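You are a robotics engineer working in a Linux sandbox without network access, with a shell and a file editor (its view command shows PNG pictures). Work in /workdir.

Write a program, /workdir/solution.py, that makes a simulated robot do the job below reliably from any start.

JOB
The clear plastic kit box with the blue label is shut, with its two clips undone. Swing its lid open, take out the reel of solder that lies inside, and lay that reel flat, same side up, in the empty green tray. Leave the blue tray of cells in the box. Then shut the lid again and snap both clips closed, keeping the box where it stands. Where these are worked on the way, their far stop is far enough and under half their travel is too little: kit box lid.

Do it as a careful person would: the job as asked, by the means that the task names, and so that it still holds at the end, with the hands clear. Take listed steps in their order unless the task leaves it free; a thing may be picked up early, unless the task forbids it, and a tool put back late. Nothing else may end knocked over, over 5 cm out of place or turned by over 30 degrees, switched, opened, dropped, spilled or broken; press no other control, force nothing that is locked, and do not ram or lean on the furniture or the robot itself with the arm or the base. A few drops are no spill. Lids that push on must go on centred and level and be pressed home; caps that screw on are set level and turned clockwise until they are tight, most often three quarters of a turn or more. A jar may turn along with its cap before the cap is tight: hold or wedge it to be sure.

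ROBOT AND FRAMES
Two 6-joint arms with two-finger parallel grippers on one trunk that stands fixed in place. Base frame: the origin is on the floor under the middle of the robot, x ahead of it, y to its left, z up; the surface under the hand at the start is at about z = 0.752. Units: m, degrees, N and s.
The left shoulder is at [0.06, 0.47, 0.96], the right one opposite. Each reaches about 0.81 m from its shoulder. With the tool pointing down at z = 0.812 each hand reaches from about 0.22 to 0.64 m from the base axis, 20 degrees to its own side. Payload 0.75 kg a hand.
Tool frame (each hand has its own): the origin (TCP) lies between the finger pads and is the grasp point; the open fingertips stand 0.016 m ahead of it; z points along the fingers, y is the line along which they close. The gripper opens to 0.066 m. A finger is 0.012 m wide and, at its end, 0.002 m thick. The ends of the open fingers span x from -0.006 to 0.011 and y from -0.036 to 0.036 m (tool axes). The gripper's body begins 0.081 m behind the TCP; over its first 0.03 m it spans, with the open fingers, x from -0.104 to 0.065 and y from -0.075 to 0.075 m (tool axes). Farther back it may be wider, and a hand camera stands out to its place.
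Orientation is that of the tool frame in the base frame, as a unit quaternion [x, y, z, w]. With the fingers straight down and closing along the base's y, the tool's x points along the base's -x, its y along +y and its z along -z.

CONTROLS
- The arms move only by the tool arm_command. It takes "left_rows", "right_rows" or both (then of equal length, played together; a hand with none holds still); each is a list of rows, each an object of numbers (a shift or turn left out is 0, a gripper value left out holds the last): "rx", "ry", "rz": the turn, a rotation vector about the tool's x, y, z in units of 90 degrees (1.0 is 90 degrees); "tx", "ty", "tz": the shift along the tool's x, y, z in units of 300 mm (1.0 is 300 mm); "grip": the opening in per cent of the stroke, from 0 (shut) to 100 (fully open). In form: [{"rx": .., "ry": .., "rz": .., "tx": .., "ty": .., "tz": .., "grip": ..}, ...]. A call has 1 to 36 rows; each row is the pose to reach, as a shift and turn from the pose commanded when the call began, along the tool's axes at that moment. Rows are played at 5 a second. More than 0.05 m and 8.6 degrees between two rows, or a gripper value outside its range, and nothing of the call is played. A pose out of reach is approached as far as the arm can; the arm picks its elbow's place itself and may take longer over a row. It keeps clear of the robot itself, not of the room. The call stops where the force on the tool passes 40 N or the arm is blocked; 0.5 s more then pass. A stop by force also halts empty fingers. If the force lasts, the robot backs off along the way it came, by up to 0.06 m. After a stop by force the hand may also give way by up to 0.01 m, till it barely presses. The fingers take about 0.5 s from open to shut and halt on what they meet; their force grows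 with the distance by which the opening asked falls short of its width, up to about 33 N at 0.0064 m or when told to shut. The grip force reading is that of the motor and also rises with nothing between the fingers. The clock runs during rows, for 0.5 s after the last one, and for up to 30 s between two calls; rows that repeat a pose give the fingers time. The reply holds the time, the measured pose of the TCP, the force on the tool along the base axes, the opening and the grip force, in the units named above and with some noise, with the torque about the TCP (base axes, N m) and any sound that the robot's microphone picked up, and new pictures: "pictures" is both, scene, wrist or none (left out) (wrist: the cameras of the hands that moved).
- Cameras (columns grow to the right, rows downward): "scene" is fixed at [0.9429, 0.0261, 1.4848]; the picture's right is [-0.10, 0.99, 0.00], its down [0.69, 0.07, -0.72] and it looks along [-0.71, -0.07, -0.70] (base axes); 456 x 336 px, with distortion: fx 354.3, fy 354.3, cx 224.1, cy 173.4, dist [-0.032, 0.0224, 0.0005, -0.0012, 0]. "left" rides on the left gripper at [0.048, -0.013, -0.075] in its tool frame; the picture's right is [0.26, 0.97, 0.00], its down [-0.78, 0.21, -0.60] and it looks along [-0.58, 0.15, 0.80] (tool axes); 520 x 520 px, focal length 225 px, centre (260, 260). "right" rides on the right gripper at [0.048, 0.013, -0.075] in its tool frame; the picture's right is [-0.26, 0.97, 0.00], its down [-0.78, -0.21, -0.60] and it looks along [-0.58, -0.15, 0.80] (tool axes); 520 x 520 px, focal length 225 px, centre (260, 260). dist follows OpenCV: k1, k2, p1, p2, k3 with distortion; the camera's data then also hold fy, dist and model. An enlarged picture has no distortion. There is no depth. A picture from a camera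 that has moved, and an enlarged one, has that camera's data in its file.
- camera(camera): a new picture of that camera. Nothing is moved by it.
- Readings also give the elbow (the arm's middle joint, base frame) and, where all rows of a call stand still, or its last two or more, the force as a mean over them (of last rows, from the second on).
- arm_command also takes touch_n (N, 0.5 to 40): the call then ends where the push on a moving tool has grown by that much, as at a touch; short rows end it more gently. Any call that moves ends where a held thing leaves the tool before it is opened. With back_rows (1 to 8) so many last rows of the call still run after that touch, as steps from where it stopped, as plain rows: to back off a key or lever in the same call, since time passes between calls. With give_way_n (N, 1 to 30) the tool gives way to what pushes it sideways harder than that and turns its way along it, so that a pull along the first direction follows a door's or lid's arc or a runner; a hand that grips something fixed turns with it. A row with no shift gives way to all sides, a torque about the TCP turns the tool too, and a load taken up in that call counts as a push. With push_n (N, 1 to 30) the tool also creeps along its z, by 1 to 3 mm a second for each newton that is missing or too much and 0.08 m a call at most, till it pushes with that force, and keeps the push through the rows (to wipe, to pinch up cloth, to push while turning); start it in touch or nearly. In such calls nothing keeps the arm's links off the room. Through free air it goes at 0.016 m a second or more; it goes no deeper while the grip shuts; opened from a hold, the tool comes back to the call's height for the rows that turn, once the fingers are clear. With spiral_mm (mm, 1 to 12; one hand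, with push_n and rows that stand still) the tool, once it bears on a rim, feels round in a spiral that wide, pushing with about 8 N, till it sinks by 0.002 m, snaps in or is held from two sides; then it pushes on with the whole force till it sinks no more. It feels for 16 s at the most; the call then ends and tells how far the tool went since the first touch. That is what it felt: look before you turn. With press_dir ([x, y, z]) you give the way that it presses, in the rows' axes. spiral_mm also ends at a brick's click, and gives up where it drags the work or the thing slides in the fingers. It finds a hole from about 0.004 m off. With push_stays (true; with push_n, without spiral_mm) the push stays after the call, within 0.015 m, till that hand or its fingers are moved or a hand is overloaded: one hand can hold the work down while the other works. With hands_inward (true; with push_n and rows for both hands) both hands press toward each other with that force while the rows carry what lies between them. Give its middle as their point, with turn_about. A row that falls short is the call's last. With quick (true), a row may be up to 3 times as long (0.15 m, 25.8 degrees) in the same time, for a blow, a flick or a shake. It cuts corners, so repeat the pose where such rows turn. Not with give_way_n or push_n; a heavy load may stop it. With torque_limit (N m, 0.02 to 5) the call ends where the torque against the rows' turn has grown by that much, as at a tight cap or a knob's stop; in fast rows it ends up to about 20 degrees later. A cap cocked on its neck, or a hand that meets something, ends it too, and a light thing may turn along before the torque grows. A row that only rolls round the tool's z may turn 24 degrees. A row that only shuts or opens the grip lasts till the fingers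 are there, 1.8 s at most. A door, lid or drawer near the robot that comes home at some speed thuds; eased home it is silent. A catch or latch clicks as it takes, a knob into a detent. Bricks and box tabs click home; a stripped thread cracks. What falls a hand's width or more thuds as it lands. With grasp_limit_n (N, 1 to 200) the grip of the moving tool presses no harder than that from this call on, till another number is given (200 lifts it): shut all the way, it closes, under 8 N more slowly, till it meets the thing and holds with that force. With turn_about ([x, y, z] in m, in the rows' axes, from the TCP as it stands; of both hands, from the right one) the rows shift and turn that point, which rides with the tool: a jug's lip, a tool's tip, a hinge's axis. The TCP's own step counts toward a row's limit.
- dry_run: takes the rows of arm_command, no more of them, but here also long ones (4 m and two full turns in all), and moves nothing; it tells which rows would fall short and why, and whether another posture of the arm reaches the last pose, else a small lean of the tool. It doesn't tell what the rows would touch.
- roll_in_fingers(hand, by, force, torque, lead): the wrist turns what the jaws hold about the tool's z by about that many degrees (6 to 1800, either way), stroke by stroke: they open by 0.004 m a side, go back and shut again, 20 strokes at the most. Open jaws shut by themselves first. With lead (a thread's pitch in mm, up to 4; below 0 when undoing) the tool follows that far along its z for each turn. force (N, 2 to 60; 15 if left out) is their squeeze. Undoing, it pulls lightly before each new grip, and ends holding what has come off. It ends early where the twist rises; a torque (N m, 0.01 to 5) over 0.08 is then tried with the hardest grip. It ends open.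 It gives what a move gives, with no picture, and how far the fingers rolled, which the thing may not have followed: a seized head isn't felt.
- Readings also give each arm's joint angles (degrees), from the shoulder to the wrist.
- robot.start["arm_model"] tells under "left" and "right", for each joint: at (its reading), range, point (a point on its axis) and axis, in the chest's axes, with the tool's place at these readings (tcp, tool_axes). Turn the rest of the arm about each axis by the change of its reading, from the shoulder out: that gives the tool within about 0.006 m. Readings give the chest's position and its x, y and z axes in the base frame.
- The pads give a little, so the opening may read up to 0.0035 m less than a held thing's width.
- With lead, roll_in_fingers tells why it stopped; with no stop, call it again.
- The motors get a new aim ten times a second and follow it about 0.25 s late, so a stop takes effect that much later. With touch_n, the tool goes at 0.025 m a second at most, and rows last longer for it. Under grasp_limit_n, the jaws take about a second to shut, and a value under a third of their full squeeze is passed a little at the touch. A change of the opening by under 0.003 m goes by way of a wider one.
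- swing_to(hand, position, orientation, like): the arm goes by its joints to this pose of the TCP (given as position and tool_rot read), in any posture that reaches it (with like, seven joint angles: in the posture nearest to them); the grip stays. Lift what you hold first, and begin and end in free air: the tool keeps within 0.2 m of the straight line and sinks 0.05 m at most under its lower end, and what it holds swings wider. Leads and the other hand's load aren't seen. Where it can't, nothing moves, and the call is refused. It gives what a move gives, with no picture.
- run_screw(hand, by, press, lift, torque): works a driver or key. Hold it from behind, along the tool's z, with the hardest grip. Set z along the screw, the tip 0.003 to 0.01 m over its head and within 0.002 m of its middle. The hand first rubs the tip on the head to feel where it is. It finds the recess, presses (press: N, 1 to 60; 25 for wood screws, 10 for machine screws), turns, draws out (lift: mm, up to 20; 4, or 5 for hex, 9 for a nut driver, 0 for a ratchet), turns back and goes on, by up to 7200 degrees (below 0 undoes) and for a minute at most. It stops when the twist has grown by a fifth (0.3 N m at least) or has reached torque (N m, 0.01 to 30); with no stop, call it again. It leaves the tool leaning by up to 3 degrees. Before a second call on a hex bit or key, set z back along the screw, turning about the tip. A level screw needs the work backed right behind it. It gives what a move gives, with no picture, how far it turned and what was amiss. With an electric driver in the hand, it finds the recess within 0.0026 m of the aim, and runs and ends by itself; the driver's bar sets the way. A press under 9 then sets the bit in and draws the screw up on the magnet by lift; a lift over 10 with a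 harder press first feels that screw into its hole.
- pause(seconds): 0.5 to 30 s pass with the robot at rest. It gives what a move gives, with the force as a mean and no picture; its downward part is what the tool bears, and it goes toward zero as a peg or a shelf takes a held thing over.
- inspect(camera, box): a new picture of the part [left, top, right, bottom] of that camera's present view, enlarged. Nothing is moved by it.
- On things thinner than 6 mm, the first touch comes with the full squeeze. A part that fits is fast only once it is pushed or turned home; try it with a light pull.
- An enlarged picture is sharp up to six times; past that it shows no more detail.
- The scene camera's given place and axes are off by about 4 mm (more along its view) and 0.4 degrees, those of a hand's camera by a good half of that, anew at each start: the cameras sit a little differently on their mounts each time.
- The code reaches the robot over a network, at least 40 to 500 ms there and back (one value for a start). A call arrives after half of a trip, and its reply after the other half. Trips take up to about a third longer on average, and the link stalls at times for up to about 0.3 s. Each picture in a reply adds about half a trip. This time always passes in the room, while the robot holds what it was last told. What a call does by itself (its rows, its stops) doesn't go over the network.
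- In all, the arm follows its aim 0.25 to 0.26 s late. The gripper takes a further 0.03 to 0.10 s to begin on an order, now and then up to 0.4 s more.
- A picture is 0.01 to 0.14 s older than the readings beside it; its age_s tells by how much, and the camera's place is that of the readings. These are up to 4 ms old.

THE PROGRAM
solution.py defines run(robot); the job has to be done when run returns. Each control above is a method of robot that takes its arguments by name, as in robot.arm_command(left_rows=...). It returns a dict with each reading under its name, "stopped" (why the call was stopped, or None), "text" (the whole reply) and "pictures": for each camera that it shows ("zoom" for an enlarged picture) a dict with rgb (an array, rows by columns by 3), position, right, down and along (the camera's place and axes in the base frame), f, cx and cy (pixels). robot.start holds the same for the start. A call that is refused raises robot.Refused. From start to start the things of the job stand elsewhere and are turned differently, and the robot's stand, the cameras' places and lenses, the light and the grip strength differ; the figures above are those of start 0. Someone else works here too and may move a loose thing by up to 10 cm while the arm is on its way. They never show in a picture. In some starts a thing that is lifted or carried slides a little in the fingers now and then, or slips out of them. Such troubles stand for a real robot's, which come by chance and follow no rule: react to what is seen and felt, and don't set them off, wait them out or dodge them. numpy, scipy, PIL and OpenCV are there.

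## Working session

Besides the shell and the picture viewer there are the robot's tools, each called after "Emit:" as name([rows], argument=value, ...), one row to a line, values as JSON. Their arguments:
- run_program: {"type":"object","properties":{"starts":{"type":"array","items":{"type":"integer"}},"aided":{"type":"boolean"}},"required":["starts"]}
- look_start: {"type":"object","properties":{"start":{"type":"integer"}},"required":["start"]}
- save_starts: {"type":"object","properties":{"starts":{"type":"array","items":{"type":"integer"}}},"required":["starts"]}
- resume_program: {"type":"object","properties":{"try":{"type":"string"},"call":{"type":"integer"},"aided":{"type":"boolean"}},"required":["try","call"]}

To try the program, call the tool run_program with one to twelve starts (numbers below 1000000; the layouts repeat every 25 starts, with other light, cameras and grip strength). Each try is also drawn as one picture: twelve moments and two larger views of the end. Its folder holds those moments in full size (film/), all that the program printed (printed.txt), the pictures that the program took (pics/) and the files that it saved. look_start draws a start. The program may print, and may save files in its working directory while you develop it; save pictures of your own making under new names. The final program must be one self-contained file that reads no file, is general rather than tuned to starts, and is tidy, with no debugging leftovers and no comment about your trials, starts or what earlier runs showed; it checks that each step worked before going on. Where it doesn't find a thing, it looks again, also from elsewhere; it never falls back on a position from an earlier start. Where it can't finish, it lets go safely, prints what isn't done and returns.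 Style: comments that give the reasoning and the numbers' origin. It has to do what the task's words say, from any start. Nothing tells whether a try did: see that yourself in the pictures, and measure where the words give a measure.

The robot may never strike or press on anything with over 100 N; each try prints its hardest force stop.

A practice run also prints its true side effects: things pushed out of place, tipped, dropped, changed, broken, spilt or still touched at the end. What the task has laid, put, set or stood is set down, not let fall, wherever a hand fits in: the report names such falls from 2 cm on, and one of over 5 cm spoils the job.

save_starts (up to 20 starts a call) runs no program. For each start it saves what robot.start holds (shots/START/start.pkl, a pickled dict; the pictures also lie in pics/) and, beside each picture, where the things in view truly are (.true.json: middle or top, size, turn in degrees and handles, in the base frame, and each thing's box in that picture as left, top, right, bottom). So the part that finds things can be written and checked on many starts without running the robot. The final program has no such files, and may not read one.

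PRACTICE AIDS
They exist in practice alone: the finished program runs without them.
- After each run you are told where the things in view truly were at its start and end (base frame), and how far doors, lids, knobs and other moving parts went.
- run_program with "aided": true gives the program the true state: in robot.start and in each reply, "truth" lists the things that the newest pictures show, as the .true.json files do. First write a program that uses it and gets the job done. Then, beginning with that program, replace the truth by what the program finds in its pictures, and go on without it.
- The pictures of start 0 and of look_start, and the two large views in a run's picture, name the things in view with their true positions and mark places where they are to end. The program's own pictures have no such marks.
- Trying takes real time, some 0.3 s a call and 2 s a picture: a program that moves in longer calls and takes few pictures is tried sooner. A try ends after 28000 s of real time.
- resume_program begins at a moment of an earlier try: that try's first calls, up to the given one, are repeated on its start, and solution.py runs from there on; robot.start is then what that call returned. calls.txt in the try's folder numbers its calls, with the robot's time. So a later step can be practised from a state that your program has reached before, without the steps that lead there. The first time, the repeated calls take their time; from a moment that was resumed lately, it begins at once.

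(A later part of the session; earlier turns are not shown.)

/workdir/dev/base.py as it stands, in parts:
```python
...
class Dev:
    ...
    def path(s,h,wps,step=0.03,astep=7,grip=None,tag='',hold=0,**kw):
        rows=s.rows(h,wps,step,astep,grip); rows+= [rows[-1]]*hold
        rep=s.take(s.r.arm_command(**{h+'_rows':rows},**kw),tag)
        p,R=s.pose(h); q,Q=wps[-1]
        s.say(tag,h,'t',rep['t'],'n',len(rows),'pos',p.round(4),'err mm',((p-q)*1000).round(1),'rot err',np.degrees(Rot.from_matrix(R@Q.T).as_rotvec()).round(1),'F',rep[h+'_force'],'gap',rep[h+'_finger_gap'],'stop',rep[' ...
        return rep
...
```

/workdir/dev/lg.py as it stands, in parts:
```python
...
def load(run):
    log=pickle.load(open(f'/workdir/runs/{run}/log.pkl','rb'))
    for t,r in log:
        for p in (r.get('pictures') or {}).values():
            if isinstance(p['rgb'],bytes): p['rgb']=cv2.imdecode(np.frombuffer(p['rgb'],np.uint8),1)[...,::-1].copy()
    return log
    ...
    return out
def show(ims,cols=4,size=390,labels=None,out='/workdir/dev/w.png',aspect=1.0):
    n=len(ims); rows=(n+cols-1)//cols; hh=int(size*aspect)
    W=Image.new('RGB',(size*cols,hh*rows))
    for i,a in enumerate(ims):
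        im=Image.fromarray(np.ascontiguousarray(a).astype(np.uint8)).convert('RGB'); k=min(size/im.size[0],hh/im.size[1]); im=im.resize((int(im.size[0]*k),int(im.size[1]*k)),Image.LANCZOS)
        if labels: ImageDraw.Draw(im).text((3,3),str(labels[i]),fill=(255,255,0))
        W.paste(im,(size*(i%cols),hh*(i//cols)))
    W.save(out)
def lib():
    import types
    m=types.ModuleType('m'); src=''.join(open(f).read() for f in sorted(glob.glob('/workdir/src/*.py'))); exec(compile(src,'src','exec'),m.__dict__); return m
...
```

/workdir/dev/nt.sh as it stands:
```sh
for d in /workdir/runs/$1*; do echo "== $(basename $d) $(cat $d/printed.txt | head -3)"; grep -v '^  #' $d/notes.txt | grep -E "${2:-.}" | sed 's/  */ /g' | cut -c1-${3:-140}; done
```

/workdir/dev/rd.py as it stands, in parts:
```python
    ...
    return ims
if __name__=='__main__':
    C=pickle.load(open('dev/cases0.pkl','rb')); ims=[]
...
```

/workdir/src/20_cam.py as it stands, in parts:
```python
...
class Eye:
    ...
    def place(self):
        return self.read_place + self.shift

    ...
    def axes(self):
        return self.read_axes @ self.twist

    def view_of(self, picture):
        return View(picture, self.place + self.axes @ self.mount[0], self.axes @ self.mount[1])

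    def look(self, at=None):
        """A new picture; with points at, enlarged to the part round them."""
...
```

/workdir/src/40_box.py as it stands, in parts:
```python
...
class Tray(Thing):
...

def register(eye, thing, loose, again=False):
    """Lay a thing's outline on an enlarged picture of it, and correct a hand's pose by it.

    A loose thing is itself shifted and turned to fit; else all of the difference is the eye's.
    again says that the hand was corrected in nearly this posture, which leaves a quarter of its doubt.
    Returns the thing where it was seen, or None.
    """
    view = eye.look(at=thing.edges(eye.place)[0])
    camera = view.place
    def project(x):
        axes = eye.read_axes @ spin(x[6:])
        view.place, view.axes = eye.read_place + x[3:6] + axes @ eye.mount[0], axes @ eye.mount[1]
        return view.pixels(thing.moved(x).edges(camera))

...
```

Emit:
run_program(starts=[18,2,6,11,20], aided=true)

```text
start 18: the program ran to its end; ended at 175 s after 112 calls; force stops 0; side effects: none; picture: runs/017_start18/film.png
truly, at the start (base frame, m): kit box lid middle [0.324, 0.008, 0.791], turned to -0.0 degrees (shut 0.0, open 186.0); reel of solder middle [0.36, 0.0, 0.766], turned -90.0 degrees; parts tray top [0.601, 0.013, 0.754], turned -73.0 degrees; right kit box clip middle [0.372, -0.083, 0.787], turned to 80.0 degrees (shut 0.0, open 80.0); left kit box clip middle [0.278, -0.083, 0.786], turned to 80.0 degrees (shut 0.0, open 80.0); yellow wire reel middle [0.33, 0.15, 0.763], turned -90.0 degrees; fresh alkaline cell middle [0.275, 0.042, 0.761], turned 0.0 degrees; fresh alkaline cell middle [0.275, 0.025, 0.761], turned 0.0 degrees; clear kit box middle [0.325, 0.009, 0.769], turned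 0.0 degrees; fresh alkaline cell middle [0.275, 0.008, 0.761], turned 0.0 degrees; fresh alkaline cell middle [0.275, -0.009, 0.761], turned 0.0 degrees; tray of fresh cells middle [0.275, 0.0, 0.76], turned 0.0 degrees; fresh alkaline cell middle [0.275, -0.026, 0.761], turned 0.0 degrees; fresh alkaline cell middle [0.275, -0.043, 0.761], turned 0.0 degrees; sealed controller board pack middle [0.486, -0.259, 0.76], turned 0.0 degrees; sealed character display pack middle [0.429, -0.364, 0.761], turned 0.0 degrees
truly, at the end (base frame, m): kit box lid middle [0.325, 0.008, 0.791], turned to -0.0 degrees (shut 0.0, open 186.0); reel of solder middle [0.602, 0.012, 0.767], turned -114.0 degrees; parts tray top [0.601, 0.013, 0.754], turned -73.0 degrees; right kit box clip middle [0.372, -0.076, 0.781], turned to -0.0 degrees (shut 0.0, open 80.0); left kit box clip middle [0.278, -0.077, 0.779], turned to 0.0 degrees (shut 0.0, open 80.0); yellow wire reel middle [0.33, 0.15, 0.763], turned -90.0 degrees; sealed controller board pack middle [0.486, -0.259, 0.76], turned 0.0 degrees; fresh alkaline cell middle [0.275, -0.043, 0.761], turned 0.0 degrees; fresh alkaline cell middle [0.275, 0.042, 0.761], turned 0.0 degrees; fresh alkaline cell middle [0.275, -0.026, 0.761], turned 0.0 degrees; sealed character display pack middle [0.429, -0.364, 0.761], turned 0.0 degrees; ultrasonic sensor middle [0.496, -0.309, 0.759], turned -103.0 degrees; fresh alkaline cell middle [0.275, 0.025, 0.761], turned 0.0 degrees; fresh alkaline cell middle [0.275, -0.009, 0.761], turned 0.0 degrees; clear kit box middle [0.325, 0.008, 0.769], turned 0.0 degrees; sealed diode pack middle [0.503, -0.349, 0.758], turned 0.0 degrees
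truly, parts that move: kit box lid turns from 0 (shut) to 186 (open) degrees: -0 at the start, -0 to 181.5 on the way, -0 at the end; right kit box clip turns from 0 (shut) to 80 (open) degrees: 80 at the start, -0 to 80 on the way, -0 at the end; left kit box clip turns from 0 (shut) to 80 (open) degrees: 80 at the start, 0 to 80 on the way, 0 at the end; ctrl key slides from 0 (shut) to 4 (open) mm: -0 at the start, -0 to -0 on the way, -0 at the end; fn key slides from 0 (shut) to 4 (open) mm: -0 at the start, -0 to -0 on the way, -0 at the end; shift key slides from 0 (shut) to 4 (open) mm: -0 at the start, -0 to -0 on the way, -0 at the end; caps key slides from 0 (shut) to 4 (open) mm: -0 at the start, -0 to -0 on the way, -0 at the end; alt key slides from 0 (shut) to 4 (open) mm: -0 at the start, -0 to -0 on the way, -0 at the end

start 2: the program ran to its end; ended at 197 s after 114 calls; force stops 0; side effects: none; picture: runs/017_start2/film.png
truly, at the start (base frame, m): kit box lid middle [0.374, 0.008, 0.791], turned to -0.0 degrees (shut 0.0, open 186.0); reel of solder middle [0.41, 0.0, 0.766], turned -90.0 degrees; parts tray top [0.613, 0.089, 0.754], turned -27.0 degrees; left kit box clip middle [0.328, -0.083, 0.786], turned to 80.0 degrees (shut 0.0, open 80.0); yellow wire reel middle [0.38, 0.15, 0.763], turned -90.0 degrees; fresh alkaline cell middle [0.325, 0.042, 0.761], turned 0.0 degrees; fresh alkaline cell middle [0.325, 0.025, 0.761], turned 0.0 degrees; fresh alkaline cell middle [0.325, -0.043, 0.761], turned 0.0 degrees; fresh alkaline cell middle [0.325, 0.008, 0.761], turned 0.0 degrees; fresh alkaline cell middle [0.325, -0.026, 0.761], turned 0.0 degrees; clear kit box middle [0.375, 0.009, 0.769], turned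 0.0 degrees; fresh alkaline cell middle [0.325, -0.009, 0.761], turned 0.0 degrees; tray of fresh cells middle [0.325, 0.0, 0.76], turned 0.0 degrees; sealed controller board pack middle [0.536, -0.259, 0.76], turned 0.0 degrees; sealed character display pack middle [0.479, -0.364, 0.761], turned 0.0 degrees; ultrasonic sensor middle [0.546, -0.309, 0.759], turned -103.0 degrees
truly, at the end (base frame, m): kit box lid middle [0.375, 0.006, 0.791], turned to -0.0 degrees (shut 0.0, open 186.0); reel of solder middle [0.617, 0.089, 0.767], turned -55.0 degrees; parts tray top [0.613, 0.089, 0.754], turned -27.0 degrees; right kit box clip middle [0.422, -0.078, 0.781], turned to -0.0 degrees (shut 0.0, open 80.0); left kit box clip middle [0.328, -0.078, 0.779], turned to -0.0 degrees (shut 0.0, open 80.0); yellow wire reel middle [0.38, 0.15, 0.763], turned -90.0 degrees; sealed controller board pack middle [0.536, -0.259, 0.76], turned 0.0 degrees; fresh alkaline cell middle [0.325, -0.045, 0.761], turned 0.0 degrees; sealed character display pack middle [0.479, -0.364, 0.761], turned 0.0 degrees; fresh alkaline cell middle [0.324, 0.04, 0.761], turned 0.0 degrees; fresh alkaline cell middle [0.325, -0.028, 0.761], turned 0.0 degrees; ultrasonic sensor middle [0.546, -0.309, 0.759], turned -103.0 degrees; fresh alkaline cell middle [0.325, 0.023, 0.761], turned 0.0 degrees; fresh alkaline cell middle [0.325, -0.011, 0.761], turned 0.0 degrees; sealed diode pack middle [0.553, -0.349, 0.758], turned 0.0 degrees; clear kit box middle [0.375, 0.006, 0.769], turned 0.0 degrees
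truly, parts that move: kit box lid turns from 0 (shut) to 186 (open) degrees: -0 at the start, -0 to 181.5 on the way, -0 at the end; left kit box clip turns from 0 (shut) to 80 (open) degrees: 80 at the start, -0 to 80 on the way, -0 at the end; right kit box clip turns from 0 (shut) to 80 (open) degrees: 80 at the start, -0 to 80 on the way, -0 at the end; ctrl key slides from 0 (shut) to 4 (open) mm: -0 at the start, -0 to -0 on the way, -0 at the end; fn key slides from 0 (shut) to 4 (open) mm: -0 at the start, -0 to -0 on the way, -0 at the end; shift key slides from 0 (shut) to 4 (open) mm: -0 at the start, -0 to -0 on the way, -0 at the end; caps key slides from 0 (shut) to 4 (open) mm: -0 at the start, -0 to -0 on the way, -0 at the end; alt key slides from 0 (shut) to 4 (open) mm: -0 at the start, -0 to -0 on the way, -0 at the end

start 6: the program ran to its end; ended at 117 s after 91 calls; force stops 0; side effects: none; picture: runs/017_start6/film.png
truly, at the start (base frame, m): kit box lid middle [0.324, -0.042, 0.791], turned to -0.0 degrees (shut 0.0, open 186.0); reel of solder middle [0.36, -0.05, 0.766], turned -90.0 degrees; parts tray top [0.618, -0.05, 0.754], turned -151.0 degrees; left kit box clip middle [0.277, -0.133, 0.786], turned to 80.0 degrees (shut 0.0, open 80.0); fresh alkaline cell middle [0.275, -0.008, 0.761], turned 0.0 degrees; fresh alkaline cell middle [0.275, -0.025, 0.761], turned 0.0 degrees; yellow wire reel middle [0.33, 0.1, 0.763], turned -90.0 degrees; fresh alkaline cell middle [0.275, -0.042, 0.761], turned 0.0 degrees; clear kit box middle [0.325, -0.042, 0.769], turned 0.0 degrees; fresh alkaline cell middle [0.275, -0.059, 0.761], turned 0.0 degrees; tray of fresh cells middle [0.275, -0.05, 0.76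], turned 0.0 degrees; fresh alkaline cell middle [0.275, -0.076, 0.761], turned 0.0 degrees; fresh alkaline cell middle [0.275, -0.093, 0.761], turned 0.0 degrees; sealed controller board pack middle [0.486, -0.309, 0.76], turned 0.0 degrees; ultrasonic sensor middle [0.496, -0.359, 0.759], turned -103.0 degrees; sealed character display pack middle [0.429, -0.415, 0.761], turned 0.0 degrees
truly, at the end (base frame, m): kit box lid middle [0.325, 0.124, 0.777], turned to 181.5 degrees (shut 0.0, open 186.0); reel of solder middle [0.36, -0.05, 0.766], turned -90.0 degrees; parts tray top [0.618, -0.05, 0.754], turned -151.0 degrees; left kit box clip middle [0.279, 0.216, 0.779], turned to 80.0 degrees (shut 0.0, open 80.0); yellow wire reel middle [0.33, 0.1, 0.763], turned -90.0 degrees; sealed controller board pack middle [0.486, -0.309, 0.76], turned 0.0 degrees; sealed character display pack middle [0.429, -0.415, 0.761], turned 0.0 degrees; fresh alkaline cell middle [0.274, -0.092, 0.761], turned 0.0 degrees; ultrasonic sensor middle [0.496, -0.359, 0.759], turned -103.0 degrees; fresh alkaline cell middle [0.275, -0.075, 0.761], turned 0.0 degrees; fresh alkaline cell middle [0.275, -0.007, 0.761], turned 0.0 degrees; sealed diode pack middle [0.503, -0.399, 0.758], turned 0.0 degrees; fresh alkaline cell middle [0.275, -0.058, 0.761], turned 0.0 degrees; fresh alkaline cell middle [0.275, -0.024, 0.761], turned 0.0 degrees; clear kit box middle [0.325, -0.041, 0.769], turned 0.0 degrees; tray of fresh cells middle [0.275, -0.05, 0.76], turned 0.0 degrees
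truly, parts that move: kit box lid turns from 0 (shut) to 186 (open) degrees: -0 at the start, -0 to 181.5 on the way, 181.5 at the end; left kit box clip turns from 0 (shut) to 80 (open) degrees: 80 at the start, 80 to 80 on the way, 80 at the end; right kit box clip turns from 0 (shut) to 80 (open) degrees: 80 at the start, 80 to 80 on the way, 80 at the end; ctrl key slides from 0 (shut) to 4 (open) mm: -0 at the start, -0 to -0 on the way, -0 at the end; fn key slides from 0 (shut) to 4 (open) mm: -0 at the start, -0 to -0 on the way, -0 at the end; shift key slides from 0 (shut) to 4 (open) mm: -0 at the start, -0 to -0 on the way, -0 at the end; alt key slides from 0 (shut) to 4 (open) mm: -0 at the start, -0 to -0 on the way, -0 at the end; caps key slides from 0 (shut) to 4 (open) mm: -0 at the start, -0 to -0 on the way, -0 at the end
Stopped: the reel isn't seen to lie flat in the tray. Not done: lay the reel in the tray, shut the lid, snap the clips.

start 11: the program ran to its end; ended at 210 s after 171 calls; force stops 0; side effects: none; picture: runs/017_start11/film.png
truly, at the start (base frame, m): kit box lid middle [0.324, 0.108, 0.791], turned to -0.0 degrees (shut 0.0, open 186.0); reel of solder middle [0.36, 0.1, 0.766], turned -90.0 degrees; parts tray top [0.561, 0.154, 0.754], turned 159.0 degrees; right kit box clip middle [0.372, 0.017, 0.787], turned to 80.0 degrees (shut 0.0, open 80.0); left kit box clip middle [0.278, 0.017, 0.786], turned to 80.0 degrees (shut 0.0, open 80.0); yellow wire reel middle [0.33, 0.25, 0.763], turned -90.0 degrees; fresh alkaline cell middle [0.275, 0.057, 0.761], turned 0.0 degrees; fresh alkaline cell middle [0.275, 0.074, 0.761], turned 0.0 degrees; fresh alkaline cell middle [0.275, 0.091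, 0.761], turned 0.0 degrees; fresh alkaline cell middle [0.275, 0.108, 0.761], turned 0.0 degrees; clear kit box middle [0.325, 0.109, 0.769], turned 0.0 degrees; tray of fresh cells middle [0.275, 0.1, 0.76], turned 0.0 degrees; fresh alkaline cell middle [0.275, 0.125, 0.761], turned 0.0 degrees; fresh alkaline cell middle [0.275, 0.142, 0.761], turned 0.0 degrees; parts tray middle [0.561, 0.154, 0.764], turned 159.0 degrees; sealed controller board pack middle [0.486, -0.159, 0.76], turned 0.0 degrees
truly, at the end (base frame, m): kit box lid middle [0.327, 0.107, 0.791], turned to -0.0 degrees (shut 0.0, open 186.0); reel of solder middle [0.557, 0.152, 0.767], turned -47.0 degrees; parts tray top [0.56, 0.153, 0.754], turned 159.0 degrees; right kit box clip middle [0.376, 0.024, 0.781], turned to -0.0 degrees (shut 0.0, open 80.0); left kit box clip middle [0.282, 0.022, 0.779], turned to 0.0 degrees (shut 0.0, open 80.0); yellow wire reel middle [0.33, 0.25, 0.763], turned -90.0 degrees; sealed controller board pack middle [0.486, -0.159, 0.76], turned 0.0 degrees; fresh alkaline cell middle [0.278, 0.054, 0.761], turned 1.0 degrees; fresh alkaline cell middle [0.277, 0.139, 0.761], turned 1.0 degrees; fresh alkaline cell middle [0.278, 0.071, 0.761], turned 1.0 degrees; sealed character display pack middle [0.429, -0.264, 0.761], turned 0.0 degrees; fresh alkaline cell middle [0.277, 0.122, 0.761], turned 1.0 degrees; clear kit box middle [0.327, 0.107, 0.769], turned 1.0 degrees; fresh alkaline cell middle [0.278, 0.088, 0.761], turned 1.0 degrees; ultrasonic sensor middle [0.496, -0.209, 0.759], turned -103.0 degrees; fresh alkaline cell middle [0.277, 0.105, 0.761], turned 1.0 degrees
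truly, parts that move: kit box lid turns from 0 (shut) to 186 (open) degrees: -0 at the start, -0 to 181.5 on the way, -0 at the end; right kit box clip turns from 0 (shut) to 80 (open) degrees: 80 at the start, -0 to 80 on the way, -0 at the end; left kit box clip turns from 0 (shut) to 80 (open) degrees: 80 at the start, 0 to 80 on the way, 0 at the end; ctrl key slides from 0 (shut) to 4 (open) mm: -0 at the start, -0 to -0 on the way, -0 at the end; fn key slides from 0 (shut) to 4 (open) mm: -0 at the start, -0 to -0 on the way, -0 at the end; shift key slides from 0 (shut) to 4 (open) mm: -0 at the start, -0 to -0 on the way, -0 at the end; caps key slides from 0 (shut) to 4 (open) mm: -0 at the start, -0 to -0 on the way, -0 at the end; alt key slides from 0 (shut) to 4 (open) mm: -0 at the start, -0 to -0 on the way, -0 at the end

start 20: the program ran to its end; ended at 65 s after 66 calls; force stops 0; side effects: none; picture: runs/017_start20/film.png
truly, at the start (base frame, m): kit box lid middle [0.324, 0.108, 0.791], turned to -0.0 degrees (shut 0.0, open 186.0); reel of solder middle [0.36, 0.1, 0.766], turned -90.0 degrees; parts tray top [0.663, 0.127, 0.754], turned -29.0 degrees; right kit box clip middle [0.372, 0.017, 0.787], turned to 80.0 degrees (shut 0.0, open 80.0); fresh alkaline cell middle [0.275, 0.057, 0.761], turned 0.0 degrees; fresh alkaline cell middle [0.275, 0.074, 0.761], turned 0.0 degrees; fresh alkaline cell middle [0.275, 0.091, 0.761], turned 0.0 degrees; fresh alkaline cell middle [0.275, 0.108, 0.761], turned 0.0 degrees; clear kit box middle [0.325, 0.109, 0.769], turned 0.0 degrees; tray of fresh cells middle [0.275, 0.1, 0.76], turned 0.0 degrees; fresh alkaline cell middle [0.275, 0.125, 0.761], turned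 0.0 degrees; fresh alkaline cell middle [0.275, 0.142, 0.761], turned 0.0 degrees; yellow wire reel middle [0.33, 0.25, 0.763], turned -90.0 degrees; sealed controller board pack middle [0.486, -0.159, 0.76], turned 0.0 degrees; sealed character display pack middle [0.429, -0.264, 0.761], turned 0.0 degrees; ultrasonic sensor middle [0.496, -0.209, 0.759], turned -103.0 degrees
truly, at the end (base frame, m): kit box lid middle [0.324, 0.108, 0.791], turned to -0.0 degrees (shut 0.0, open 186.0); reel of solder middle [0.36, 0.1, 0.766], turned -90.0 degrees; parts tray top [0.663, 0.127, 0.754], turned -29.0 degrees; right kit box clip middle [0.372, 0.017, 0.787], turned to 80.0 degrees (shut 0.0, open 80.0); left kit box clip middle [0.278, 0.017, 0.786], turned to 80.0 degrees (shut 0.0, open 80.0); yellow wire reel middle [0.33, 0.25, 0.763], turned -90.0 degrees; fresh alkaline cell middle [0.275, 0.142, 0.761], turned 0.0 degrees; sealed controller board pack middle [0.486, -0.159, 0.76], turned 0.0 degrees; fresh alkaline cell middle [0.275, 0.125, 0.761], turned 0.0 degrees; sealed character display pack middle [0.429, -0.264, 0.761], turned 0.0 degrees; clear kit box middle [0.325, 0.109, 0.769], turned 0.0 degrees; fresh alkaline cell middle [0.275, 0.108, 0.761], turned 0.0 degrees; ultrasonic sensor middle [0.496, -0.209, 0.759], turned -103.0 degrees; fresh alkaline cell middle [0.275, 0.057, 0.761], turned 0.0 degrees; tray of fresh cells middle [0.275, 0.1, 0.76], turned 0.0 degrees; sealed diode pack middle [0.503, -0.249, 0.758], turned 0.0 degrees
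truly, parts that move: kit box lid turns from 0 (shut) to 186 (open) degrees: -0 at the start, -0 to -0 on the way, -0 at the end; right kit box clip turns from 0 (shut) to 80 (open) degrees: 80 at the start, 80 to 80 on the way, 80 at the end; left kit box clip turns from 0 (shut) to 80 (open) degrees: 80 at the start, 80 to 80 on the way, 80 at the end
Stopped: the lid isn't seen to lie open. Not done: open the lid, lay the reel in the tray, shut the lid, snap the clips.
```

```bash
cd /workdir; sh dev/nt.sh 017_start6 | head -16; sh dev/nt.sh 017_start20 | head -9; sh dev/nt.sh 017_start11 | head -50;  sh dev/nt.sh 017_start18 '^!|None|False'; sh dev/nt.sh 017_start2 '^!|None|False' | head -8
cat > dev/rc.py <<'E'
"re-run register on stored cases"
import sys; sys.path.insert(0,'/workdir/dev')
from lg import *
m=lib()
def cases(pat,f='register'):
    out=[]
    for d in sorted(glob.glob('/workdir/runs/'+pat)):
        log={r['_call'][0]:(t,r) for t,r in pickle.load(open(d+'/log.pkl','rb'))[1:]}
        for c in pickle.load(open(d+'/cases.pkl','rb')):
            if c['f']==f: out.append(dict(c,run=d.split('/')[-1],tag=log[c['n']][0],pic=log[c['n']][1]['pictures']['zoom'],truth=log[c['n']][1].get('truth')))
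    return out
def mk(c):
    cls=m.Scene if c['name']=='scene' else m.Hand
    e=cls.__new__(cls); e.name=c['name']; e.doubt=np.repeat((0.01,0.001) if c['name']=='scene' else (0.012,0.05),3)
    for k in('shift','twist','mount','read_place','read_axes'): setattr(e,k,c[k])
    pic=dict(c['pic'],rgb=cv2.imdecode(np.frombuffer(c['pic']['rgb'],np.uint8),1)[...,::-1].copy())
    e.look=lambda at=None: e.view_of(pic)
    return e,[e if a is None else getattr(m,a[0])(*a[1:]) if isinstance(a,tuple) else a for a in c['args']]
def redo(c,verbose=False):
    e,a=mk(c); ims=[]; base=e.look().rgb.astype(np.uint8); fe=m.fit_edges; info=[]
    def spy(project,start,spread,st,steady=None):
        x,h=fe(project,start,spread,st,steady); im=base.copy()
        for p in project(start)[0]: cv2.circle(im,tuple(int(v) for v in np.round(p)),1,(255,255,0),-1)
        for p,k in zip(project(x)[0],h): cv2.circle(im,tuple(int(v) for v in np.round(p)),2,(0,255,0) if k else (255,0,0),-1)
        ims.append(im); info.append((h.reshape(4,-1).mean(1).round(2),((x-(start if steady is None else steady))/spread).round(1)))
        return x,h
    m.fit_edges=spy
    try: o=getattr(m,c['f'])(*a,**c['kw'])
    finally: m.fit_edges=fe
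    if verbose: print(c['run'],c['n'],c['name'],c['tag'][-34:],'OK' if o else 'None',*[f'{a} {b}' for a,b in info[:2]])
    return o,e,(ims or [base])[0],info
if __name__=='__main__':
    C=[c for c in cases(sys.argv[1],*sys.argv[2:3]) if c['out']=='None']; seen={}; ims=[]; lab=[]
    for c in C:
        k=(c['run'],c['tag']); seen[k]=seen.get(k,0)+1
        if seen[k]<=2: ims.append(redo(c,True)[2]); lab.append(f"{c['run']} {c['n']}")
    if ims: show(ims[:15],cols=5,size=310,labels=lab)
E
python dev/rc.py '017*'
```

```text
== 017_start6 Stopped: the reel isn't seen to lie flat in the tray. Not done: lay the reel in the tray, shut the lid, snap the clips.
> 2 register scene -> Box [ 0.3182 -0.041 ] -0.3
> 9 register l[[-9.7 10.2 -3.9] [-1.3 -0.7 1.2]] -> Box [ 0.3182 -0.041 ] -0.3
> 12 register r[[-18.5 5.4 -7.8] [1.9 3.1 0.6]] -> Box [ 0.3182 -0.041 ] -0.3
> 16 register r[[-22.1 6.7 -5.7] [1.4 3.7 0.8]] -> Box [ 0.3182 -0.041 ] -0.3
> 28 register scene -> OpenBox [ 0.3172 -0.0402] -0.3
> 28 open_lid -> None
 T lid 181.5 [80.0, 80.0] box [0.325, -0.041] 0.0 reel [0.36, -0.05, 0.766] 1
> 31 register scene -> Tray [ 0.6117 -0.0509] 28.5
> 34 register r[[-22.1 6.7 -5.7] [1.4 3.7 0.8]] -> None
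> 37 register r[[-22.1 6.7 -5.7] [1.4 3.7 0.8]] -> None
> 41 register scene -> Tray [ 0.6117 -0.0508] 28.4
> 44 register r[[-22.1 6.7 -5.7] [1.4 3.7 0.8]] -> None
> 47 register r[[-22.1 6.7 -5.7] [1.4 3.7 0.8]] -> None
> 51 register scene -> Tray [ 0.6116 -0.0508] 28.4
> 54 register r[[-22.1 6.7 -5.7] [1.4 3.7 0.8]] -> None
== 017_start20 Stopped: the lid isn't seen to lie open. Not done: open the lid, lay the reel in the tray, shut the lid, snap the clips.
> 2 register scene -> Box [0.3268 0.0903] 0.0
> 9 register l[[0. 0. 0.] [0. 0. 0.]] -> None
> 12 register l[[0. 0. 0.] [0. 0. 0.]] -> None
> 18 register scene -> Box [0.3268 0.0903] 0.1
> 25 register l[[0. 0. 0.] [0. 0. 0.]] -> None
> 28 register l[[0. 0. 0.] [0. 0. 0.]] -> None
> 34 register scene -> Box [0.3268 0.0903] 0.1
> 41 register l[[0. 0. 0.] [0. 0. 0.]] -> None
== 017_start11 
> 2 register scene -> Box [0.3268 0.1074] 0.0
> 9 register l[[-7.1 6.7 -6.4] [-2.1 0.7 2.6]] -> Box [0.3268 0.1074] 0.0
> 12 register r[[11. 3.7 4.3] [-1.7 0.8 -1.5]] -> Box [0.3268 0.1074] 0.0
> 16 register r[[10.9 4.1 6.2] [-1.8 0.6 -1.5]] -> Box [0.3268 0.1074] 0.0
> 28 register scene -> OpenBox [0.3249 0.1059] 0.3
> 28 open_lid -> None
 T lid 181.5 [80.0, 80.0] box [0.325, 0.109] 0.0 reel [0.36, 0.1, 0.766] 1
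> 31 register scene -> Tray [0.56 0.1528] -20.4
> 34 register l[[-7.7 7.1 9.1] [-3. -0.9 3. ]] -> Tray [0.5589 0.1553] -19.4
> 37 find_reel left -> Reel [0.3512 0.0985 0.7812] tilt 2.6
> 40 find_reel left -> Reel [0.3517 0.0992 0.7807] tilt 1.9
> 43 find_reel left -> Reel [0.3512 0.1005 0.7801] tilt 2.2
> 46 pick left -> True
 T lid 181.5 [80.0, 80.0] box [0.324, 0.109] 0.0 reel [0.357, 0.104, 0.805] 2
> 50 register l[[-7.7 7.1 9.1] [-3. -0.9 3. ]] -> None
> 52 register scene -> None
> 55 register scene -> None
> 59 register r[[10.9 4.1 6.2] [-1.8 0.6 -1.5]] -> None
> 62 register scene -> None
> 67 register scene -> None
> 72 register scene -> None
> 76 register r[[11.2 4.7 -0.5] [-1. 1.6 -1.7]] -> Tray [0.5731 0.1548] -20.9
> 79 register l[[-7.7 7.1 9.1] [-3. -0.9 3. ]] -> None
> 81 register scene -> None
> 84 register scene -> None
> 88 register r[[11.2 4.7 -0.5] [-1. 1.6 -1.7]] -> None
> 91 register scene -> None
> 96 register scene -> None
> 100 register r[[11.2 4.7 -0.5] [-1. 1.6 -1.7]] -> None
> 103 register scene -> None
> 107 register r[[11. 4. -1.4] [-1.6 1.3 -1.6]] -> Tray [0.5717 0.1563] -21.1
> 110 register l[[-7.7 7.1 9.7] [-2.6 -0.3 2.8]] -> Tray [0.5574 0.1544] -19.4
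> 115 lay left -> True
 T lid 181.5 [80.0, 80.0] box [0.324, 0.109] 0.0 reel [0.557, 0.152, 0.767] 0
> 119 register l[[-7.7 7.1 10.5] [-2. -0.7 2.6]] -> Tray [0.5551 0.1527] -19.5
> 121 find_reel left -> Reel [0.5522 0.1534 0.7816] tilt 0.9
> 121 lies_in_tray left -> True
> 124 register scene -> OpenBox [0.3246 0.1059] 0.2
> 135 register r[[10.9 4.1 4.5] [-1.8 0.6 -1.4]] -> Box [0.3269 0.1073] -0.4
> 135 shut_lid -> None
 T lid -0.0 [80.0, 80.0] box [0.324, 0.108] 0.0 reel [0.557, 0.152, 0.767] 0
> 139 register l[[-4.5 7.5 -0.8] [-1.8 0.1 3.5]] -> Box [0.3269 0.1073] -0.4
> 144 register r[[ 5.7 1.3 -0.7] [ 0.2 2.1 -1.2]] -> Box [0.3269 0.1073] -0.4
! 146 snap_clips/snap/move click 
> 148 snap -> None
 T lid -0.0 [0.1, 80.0] box [0.325, 0.106] 0.0 reel [0.557, 0.152, 0.767] 0
> 154 register r[[ 3.8 2.3 -2.1] [ 0.2 1.2 -1.3]] -> Box [0.3269 0.1073] -0.4
! 159 snap_clips/snap/move click 
> 161 snap -> None
== 017_start18 
> 28 open_lid -> None
> 77 shut_lid -> None
! 88 snap_clips/snap/move click 
> 90 snap -> None
! 100 snap_clips/snap/move click 
> 102 snap -> None
== 017_start2 
> 29 open_lid -> None
> 75 shut_lid -> None
! 88 snap_clips/snap/move click 
> 90 snap -> None
! 102 snap_clips/snap/move click 
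> 104 snap -> None
== 017_start20 Stopped: the lid isn't seen to lie open. Not done: open the lid, lay the reel in the tray, shut the lid, snap the clips.
017_start11 50 left move_reel/lay/register/look/look None [0.17 0.12 0.21 0.96] [-0.1 -0.1  0.  -0.   0.   0.5  1.3  1.4 -0.6]
017_start11 52 scene y/locate/search/find/register/look None [1.   0.96 1.   0.04] [-0.4 -0.2 -0.1  0.1  0.   4.2  0.2 -0.1  0.1]
017_start11 55 scene y/locate/search/find/register/look None [1.   0.96 0.96 0.04] [-0.4 -0.2 -0.1  0.1  0.   4.2  0.2 -0.   0. ]
017_start11 59 right ate/search/find/register/look/look None [0.25 0.88 0.5  0.04] [ 1.6  4.1  0.1 -0.4 -1.  -0.1 -3.6  1.5  1. ]
017_start11 79 left move_reel/lay/register/look/look None [0.33 0.   0.29 0.67] [-0.3 -0.1  0.1 -0.   0.   0.8  0.3  0.3 -0.1]
017_start11 88 right ate/search/find/register/look/look None [1.   0.33 0.38 0.17] [ 3.5  5.3 -0.1 -0.8 -1.3  0.1  0.9 -3.  -0.7]
017_start20 9 left <genexpr>/sight/register/look/look None [1.   0.   0.75 1.  ] [ 0.   0.   0.  -1.4 -2.8 -0.1 -1.1  3.2 -0.8]
017_start20 12 left <genexpr>/sight/register/look/look None [1.   0.   0.79 1.  ] [ 0.   0.   0.  -1.3 -2.8 -0.3 -1.2  3.2 -0.9]
017_start6 34 right ove_reel/survey/register/look/look None [0.96 1.   1.   0.  ] [-0.2 -0.1 -0.1  0.   0.   0.3  0.3 -1.2 -0.3]
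017_start6 37 right ove_reel/survey/register/look/look None [1.   1.   0.96 0.  ] [-0.2 -0.1 -0.1  0.   0.   0.3  0.3 -1.1 -0.3]
```

View /workdir/dev/w.png

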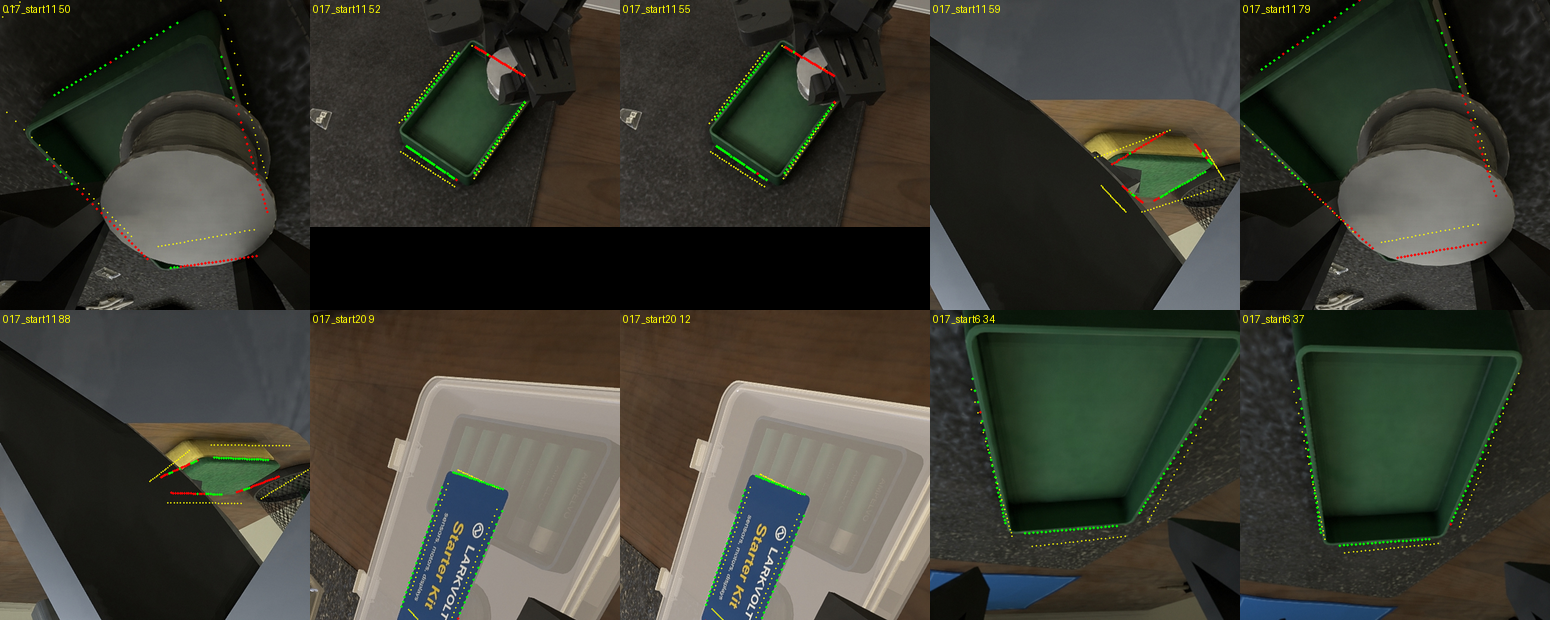

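```bash
cd /workdir; ls; wc -l src/*.py dev/*.py; cat src/10_geom.py src/20_cam.py
```

```text
dev
mk.sh
pics
runs
shots
solution.py
src
start0
    52 src/10_geom.py
   141 src/20_cam.py
   176 src/30_hand.py
   268 src/40_box.py
   373 src/50_job.py
    61 dev/base.py
    12 dev/c1.py
    28 dev/c2.py
    12 dev/c3.py
    86 dev/c4.py
    15 dev/c5.py
    26 dev/c6.py
    18 dev/c7.py
    15 dev/c8.py
    14 dev/c9.py
    26 dev/d1.py
    17 dev/d2.py
    12 dev/d3.py
    21 dev/ds.py
    25 dev/e1.py
    18 dev/e10.py
    17 dev/e2.py
    22 dev/e3.py
    24 dev/e4.py
    19 dev/e5.py
    22 dev/e6.py
    41 dev/e7.py
    31 dev/e8.py
    62 dev/e9.py
     5 dev/ed.py
    15 dev/hdr.py
    20 dev/kin0.py
    35 dev/lg.py
    12 dev/mont.py
    12 dev/plan.py
    19 dev/pn.py
    37 dev/rc.py
    25 dev/rd.py
    63 dev/rec.py
    19 dev/summ.py
    20 dev/t1.py
    12 dev/t2.py
    29 dev/t3.py
    30 dev/t4.py
    13 dev/tr.py
    32 dev/vis0.py
    13 dev/x1.py
  2065 total
import copy

import cv2
import numpy as np
from scipy.ndimage import gaussian_filter, map_coordinates
from scipy.optimize import least_squares
from scipy.spatial.transform import Rotation

UP = np.array([0.0, 0.0, 1.0])
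DESK = 0.752
FINGERS_DOWN = np.diag([-1.0, 1.0, -1.0])


class Trouble(Exception):
    """A step can't be finished; the text says what was seen."""


# ---------------------------------------------------------------- geometry

def turn(axes, *degrees):
    return Rotation.from_euler(axes, degrees if len(axes) > 1 else degrees[0], degrees=True).as_matrix()


def spin(vector):
    return Rotation.from_rotvec(vector).as_matrix()


def spin_between(a, b):
    """Rotation vector, in a's axes, that takes orientation a to b."""
    return Rotation.from_matrix(a.T @ b).as_rotvec()


def nearest_rotation(m):
    u, _, v = np.linalg.svd(m)
    return u @ v


def aim(heading, lean):
    """Tool axes with the fingers leaning from straight down toward a heading, closing level."""
    return turn("ZY", heading, -lean) @ FINGERS_DOWN


def tipped(normal):
    """The least turn that takes straight up to this direction."""
    axis = np.cross(UP, normal)
    sine = max(np.linalg.norm(axis), 1e-12)
    return spin(axis * np.arctan2(sine, normal[2]) / sine)


def bearing(vector):
    return np.degrees(np.arctan2(vector[1], vector[0]))


# ---------------------------------------------------------------- pictures

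class View:
    """A picture with the best known place and axes of its camera."""

    def __init__(self, picture, place=None, axes=None):
        self.rgb = np.asarray(picture["rgb"], np.float32)
        self.size = np.array(self.rgb.shape[1::-1])
        self.f = picture["f"]
        # Array indices count from the middle of the first pixel.
        self.centre = np.array([picture["cx"], picture["cy"]]) - 0.5
        self.radial = picture.get("dist", (0.0, 0.0))[:2]
        if place is None:
            place = np.array(picture["position"], float)
            axes = nearest_rotation(np.column_stack([picture[k] for k in ("right", "down", "along")]))
        self.place, self.axes = place, axes

    def stretch(self, xy):
        r2 = np.minimum((xy ** 2).sum(-1, keepdims=True), 2.0)
        return 1 + self.radial[0] * r2 + self.radial[1] * r2 ** 2

    def pixels(self, points):
        seen = (np.asarray(points) - self.place) @ self.axes
        xy = seen[..., :2] / np.maximum(seen[..., 2:], 1e-3)
        return self.centre + self.f * xy * self.stretch(xy)

    def on_level(self, pixels, z):
        """Where the rays through these pixels meet the level plane at height z."""
        xy = (np.asarray(pixels, float) - self.centre) / self.f
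        xy = xy / self.stretch(xy / self.stretch(xy))
        rays = np.concatenate([xy, np.ones_like(xy[..., :1])], -1) @ self.axes.T
        return self.place + rays * (z - self.place[2]) / np.minimum(rays[..., 2:], -1e-3)

    def holds(self, pixels, margin=2):
        return np.all((pixels >= margin) & (pixels <= self.size - 1 - margin), -1)

    def brightness(self):
        """Logarithmic, so that an edge is as strong in dim light as in bright."""
        return gaussian_filter(np.log(self.rgb.max(2) + 12), 0.6)


def sample(channel, pixels):
    return map_coordinates(channel, [pixels[..., 1], pixels[..., 0]], order=1, mode="nearest")


def find_edges(channel, pixels, normals, reach):
    """The steepest rise along each normal within reach: its pixel and its rise per pixel."""
    steps = np.arange(-reach - 0.5, reach + 0.51, 0.5)
    values = sample(channel, pixels[:, None] + steps[None, :, None] * normals[:, None])
    rise = values[:, 2:] - values[:, :-2]
    best = np.clip(rise.argmax(1), 1, rise.shape[1] - 2)
    before, peak, after = (rise[np.arange(len(best)), best + k] for k in (-1, 0, 1))
    between = np.clip((before - after) / np.minimum(before - 2 * peak + after, -1e-6), -2, 2)
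    return pixels + (steps[best + 1] + 0.25 * between)[:, None] * normals, peak


def fit_edges(project, start, spread, stages, steady=None):
    """Fit a model's outline to the edges in a picture.

    project(x) gives the outline's pixels for the unknowns x, and the pixels of points a little
    farther along it; the picture's channel rises to the right of that direction. spread is how
    far each unknown is expected to lie from steady (by default, from start). Each stage is
    (reach in pixels, finder), where finder(pixels, normals, reach) gives edges and weights.
    Returns x and, for each point of the outline, whether an edge was found right on it.
    """
    x = np.array(start, float)
    steady = x.copy() if steady is None else steady
    for reach, finder in stages:
        pixels, ahead = project(x)
        along = ahead - pixels
        along /= np.maximum(np.linalg.norm(along, axis=1, keepdims=True), 1e-9)
        normals = np.column_stack([-along[:, 1], along[:, 0]])
        edges, weights = finder(pixels, normals, reach)
        scatter = max(0.3, reach / 5)

        def misses(x):
            return ((project(x)[0] - edges) * normals).sum(1)

        def costs(x):
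            # Cauchy's loss: a stray edge pulls hardly at all. The prior stays quadratic.
            miss = misses(x) / scatter
            return np.r_[weights * np.sign(miss) * np.sqrt(np.log1p(miss ** 2)), (x - steady) / spread]

        x = least_squares(costs, x, x_scale=spread, max_nfev=15).x
    return x, (weights > 0.3) & (np.abs(misses(x)) < 1.0)


def outline(corners, count, closed=True, inset=0.1):
    """Points along a polygon's sides, clear of its corners, and points 1 mm farther on."""
    corners = np.asarray(corners, float)
    ends = np.roll(corners, -1, 0)
    points, ahead = [], []
    for a, b in list(zip(corners, ends))[:None if closed else -1]:
        points.append(a + (b - a) * np.linspace(inset, 1 - inset, count)[:, None])
        ahead.append(points[-1] + 0.001 * (b - a) / np.linalg.norm(b - a))
    return np.stack([np.vstack(points), np.vstack(ahead)])



class Eye:
    """A camera on a carrier whose pose is read with an error; shift and twist are what is known of it."""

    def __init__(self, robot, name, doubt):
        self.robot, self.name = robot, name
        self.doubt = np.repeat(doubt, 3)    # how far place (m) and axes (rad) may be off
        self.shift = np.zeros(3)            # the true place less the one that is read
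        self.twist = np.eye(3)              # the true axes in those that are read

    @property
    def place(self):
        return self.read_place + self.shift

    @property
    def axes(self):
        return self.read_axes @ self.twist

    def view_of(self, picture):
        return View(picture, self.place + self.axes @ self.mount[0], self.axes @ self.mount[1])

    def look(self, at=None):
        """A new picture; with points at, enlarged to the part round them."""
        if at is None:
            return self.view_of(self.robot.camera(camera=self.name)["pictures"][self.name])
        whole = self.view_of(self.robot.start["pictures"][self.name])
        pixels = np.clip(whole.pixels(at), 0, whole.size)
        middle = (pixels.min(0) + pixels.max(0)) / 2
        # A tenth of the picture is room for the errors of the pose; past six times there is no more detail.
        share = np.clip((np.ptp(pixels, axis=0) / whole.size).max() + 0.12, 1 / 6, 0.98)
        corner = np.clip(middle - share * whole.size / 2, 0, (1 - share) * whole.size)
        box = [int(v) for v in np.r_[corner, corner + share * whole.size]]
        return self.view_of(self.robot.inspect(camera=self.name, box=box)["pictures"]["zoom"])


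class Scene(Eye):
    def __init__(self, robot):
        # The task gives this camera's errors as 4 mm, more along its view. Its 0.4 degrees are left
        # as they are: they shift all that it sees alike, and the hands correct themselves to that.
        super().__init__(robot, "scene", (0.01, 0.001))
        view = View(robot.start["pictures"]["scene"])
        self.read_place, self.read_axes, self.mount = view.place, view.axes, (np.zeros(3), np.eye(3))
```

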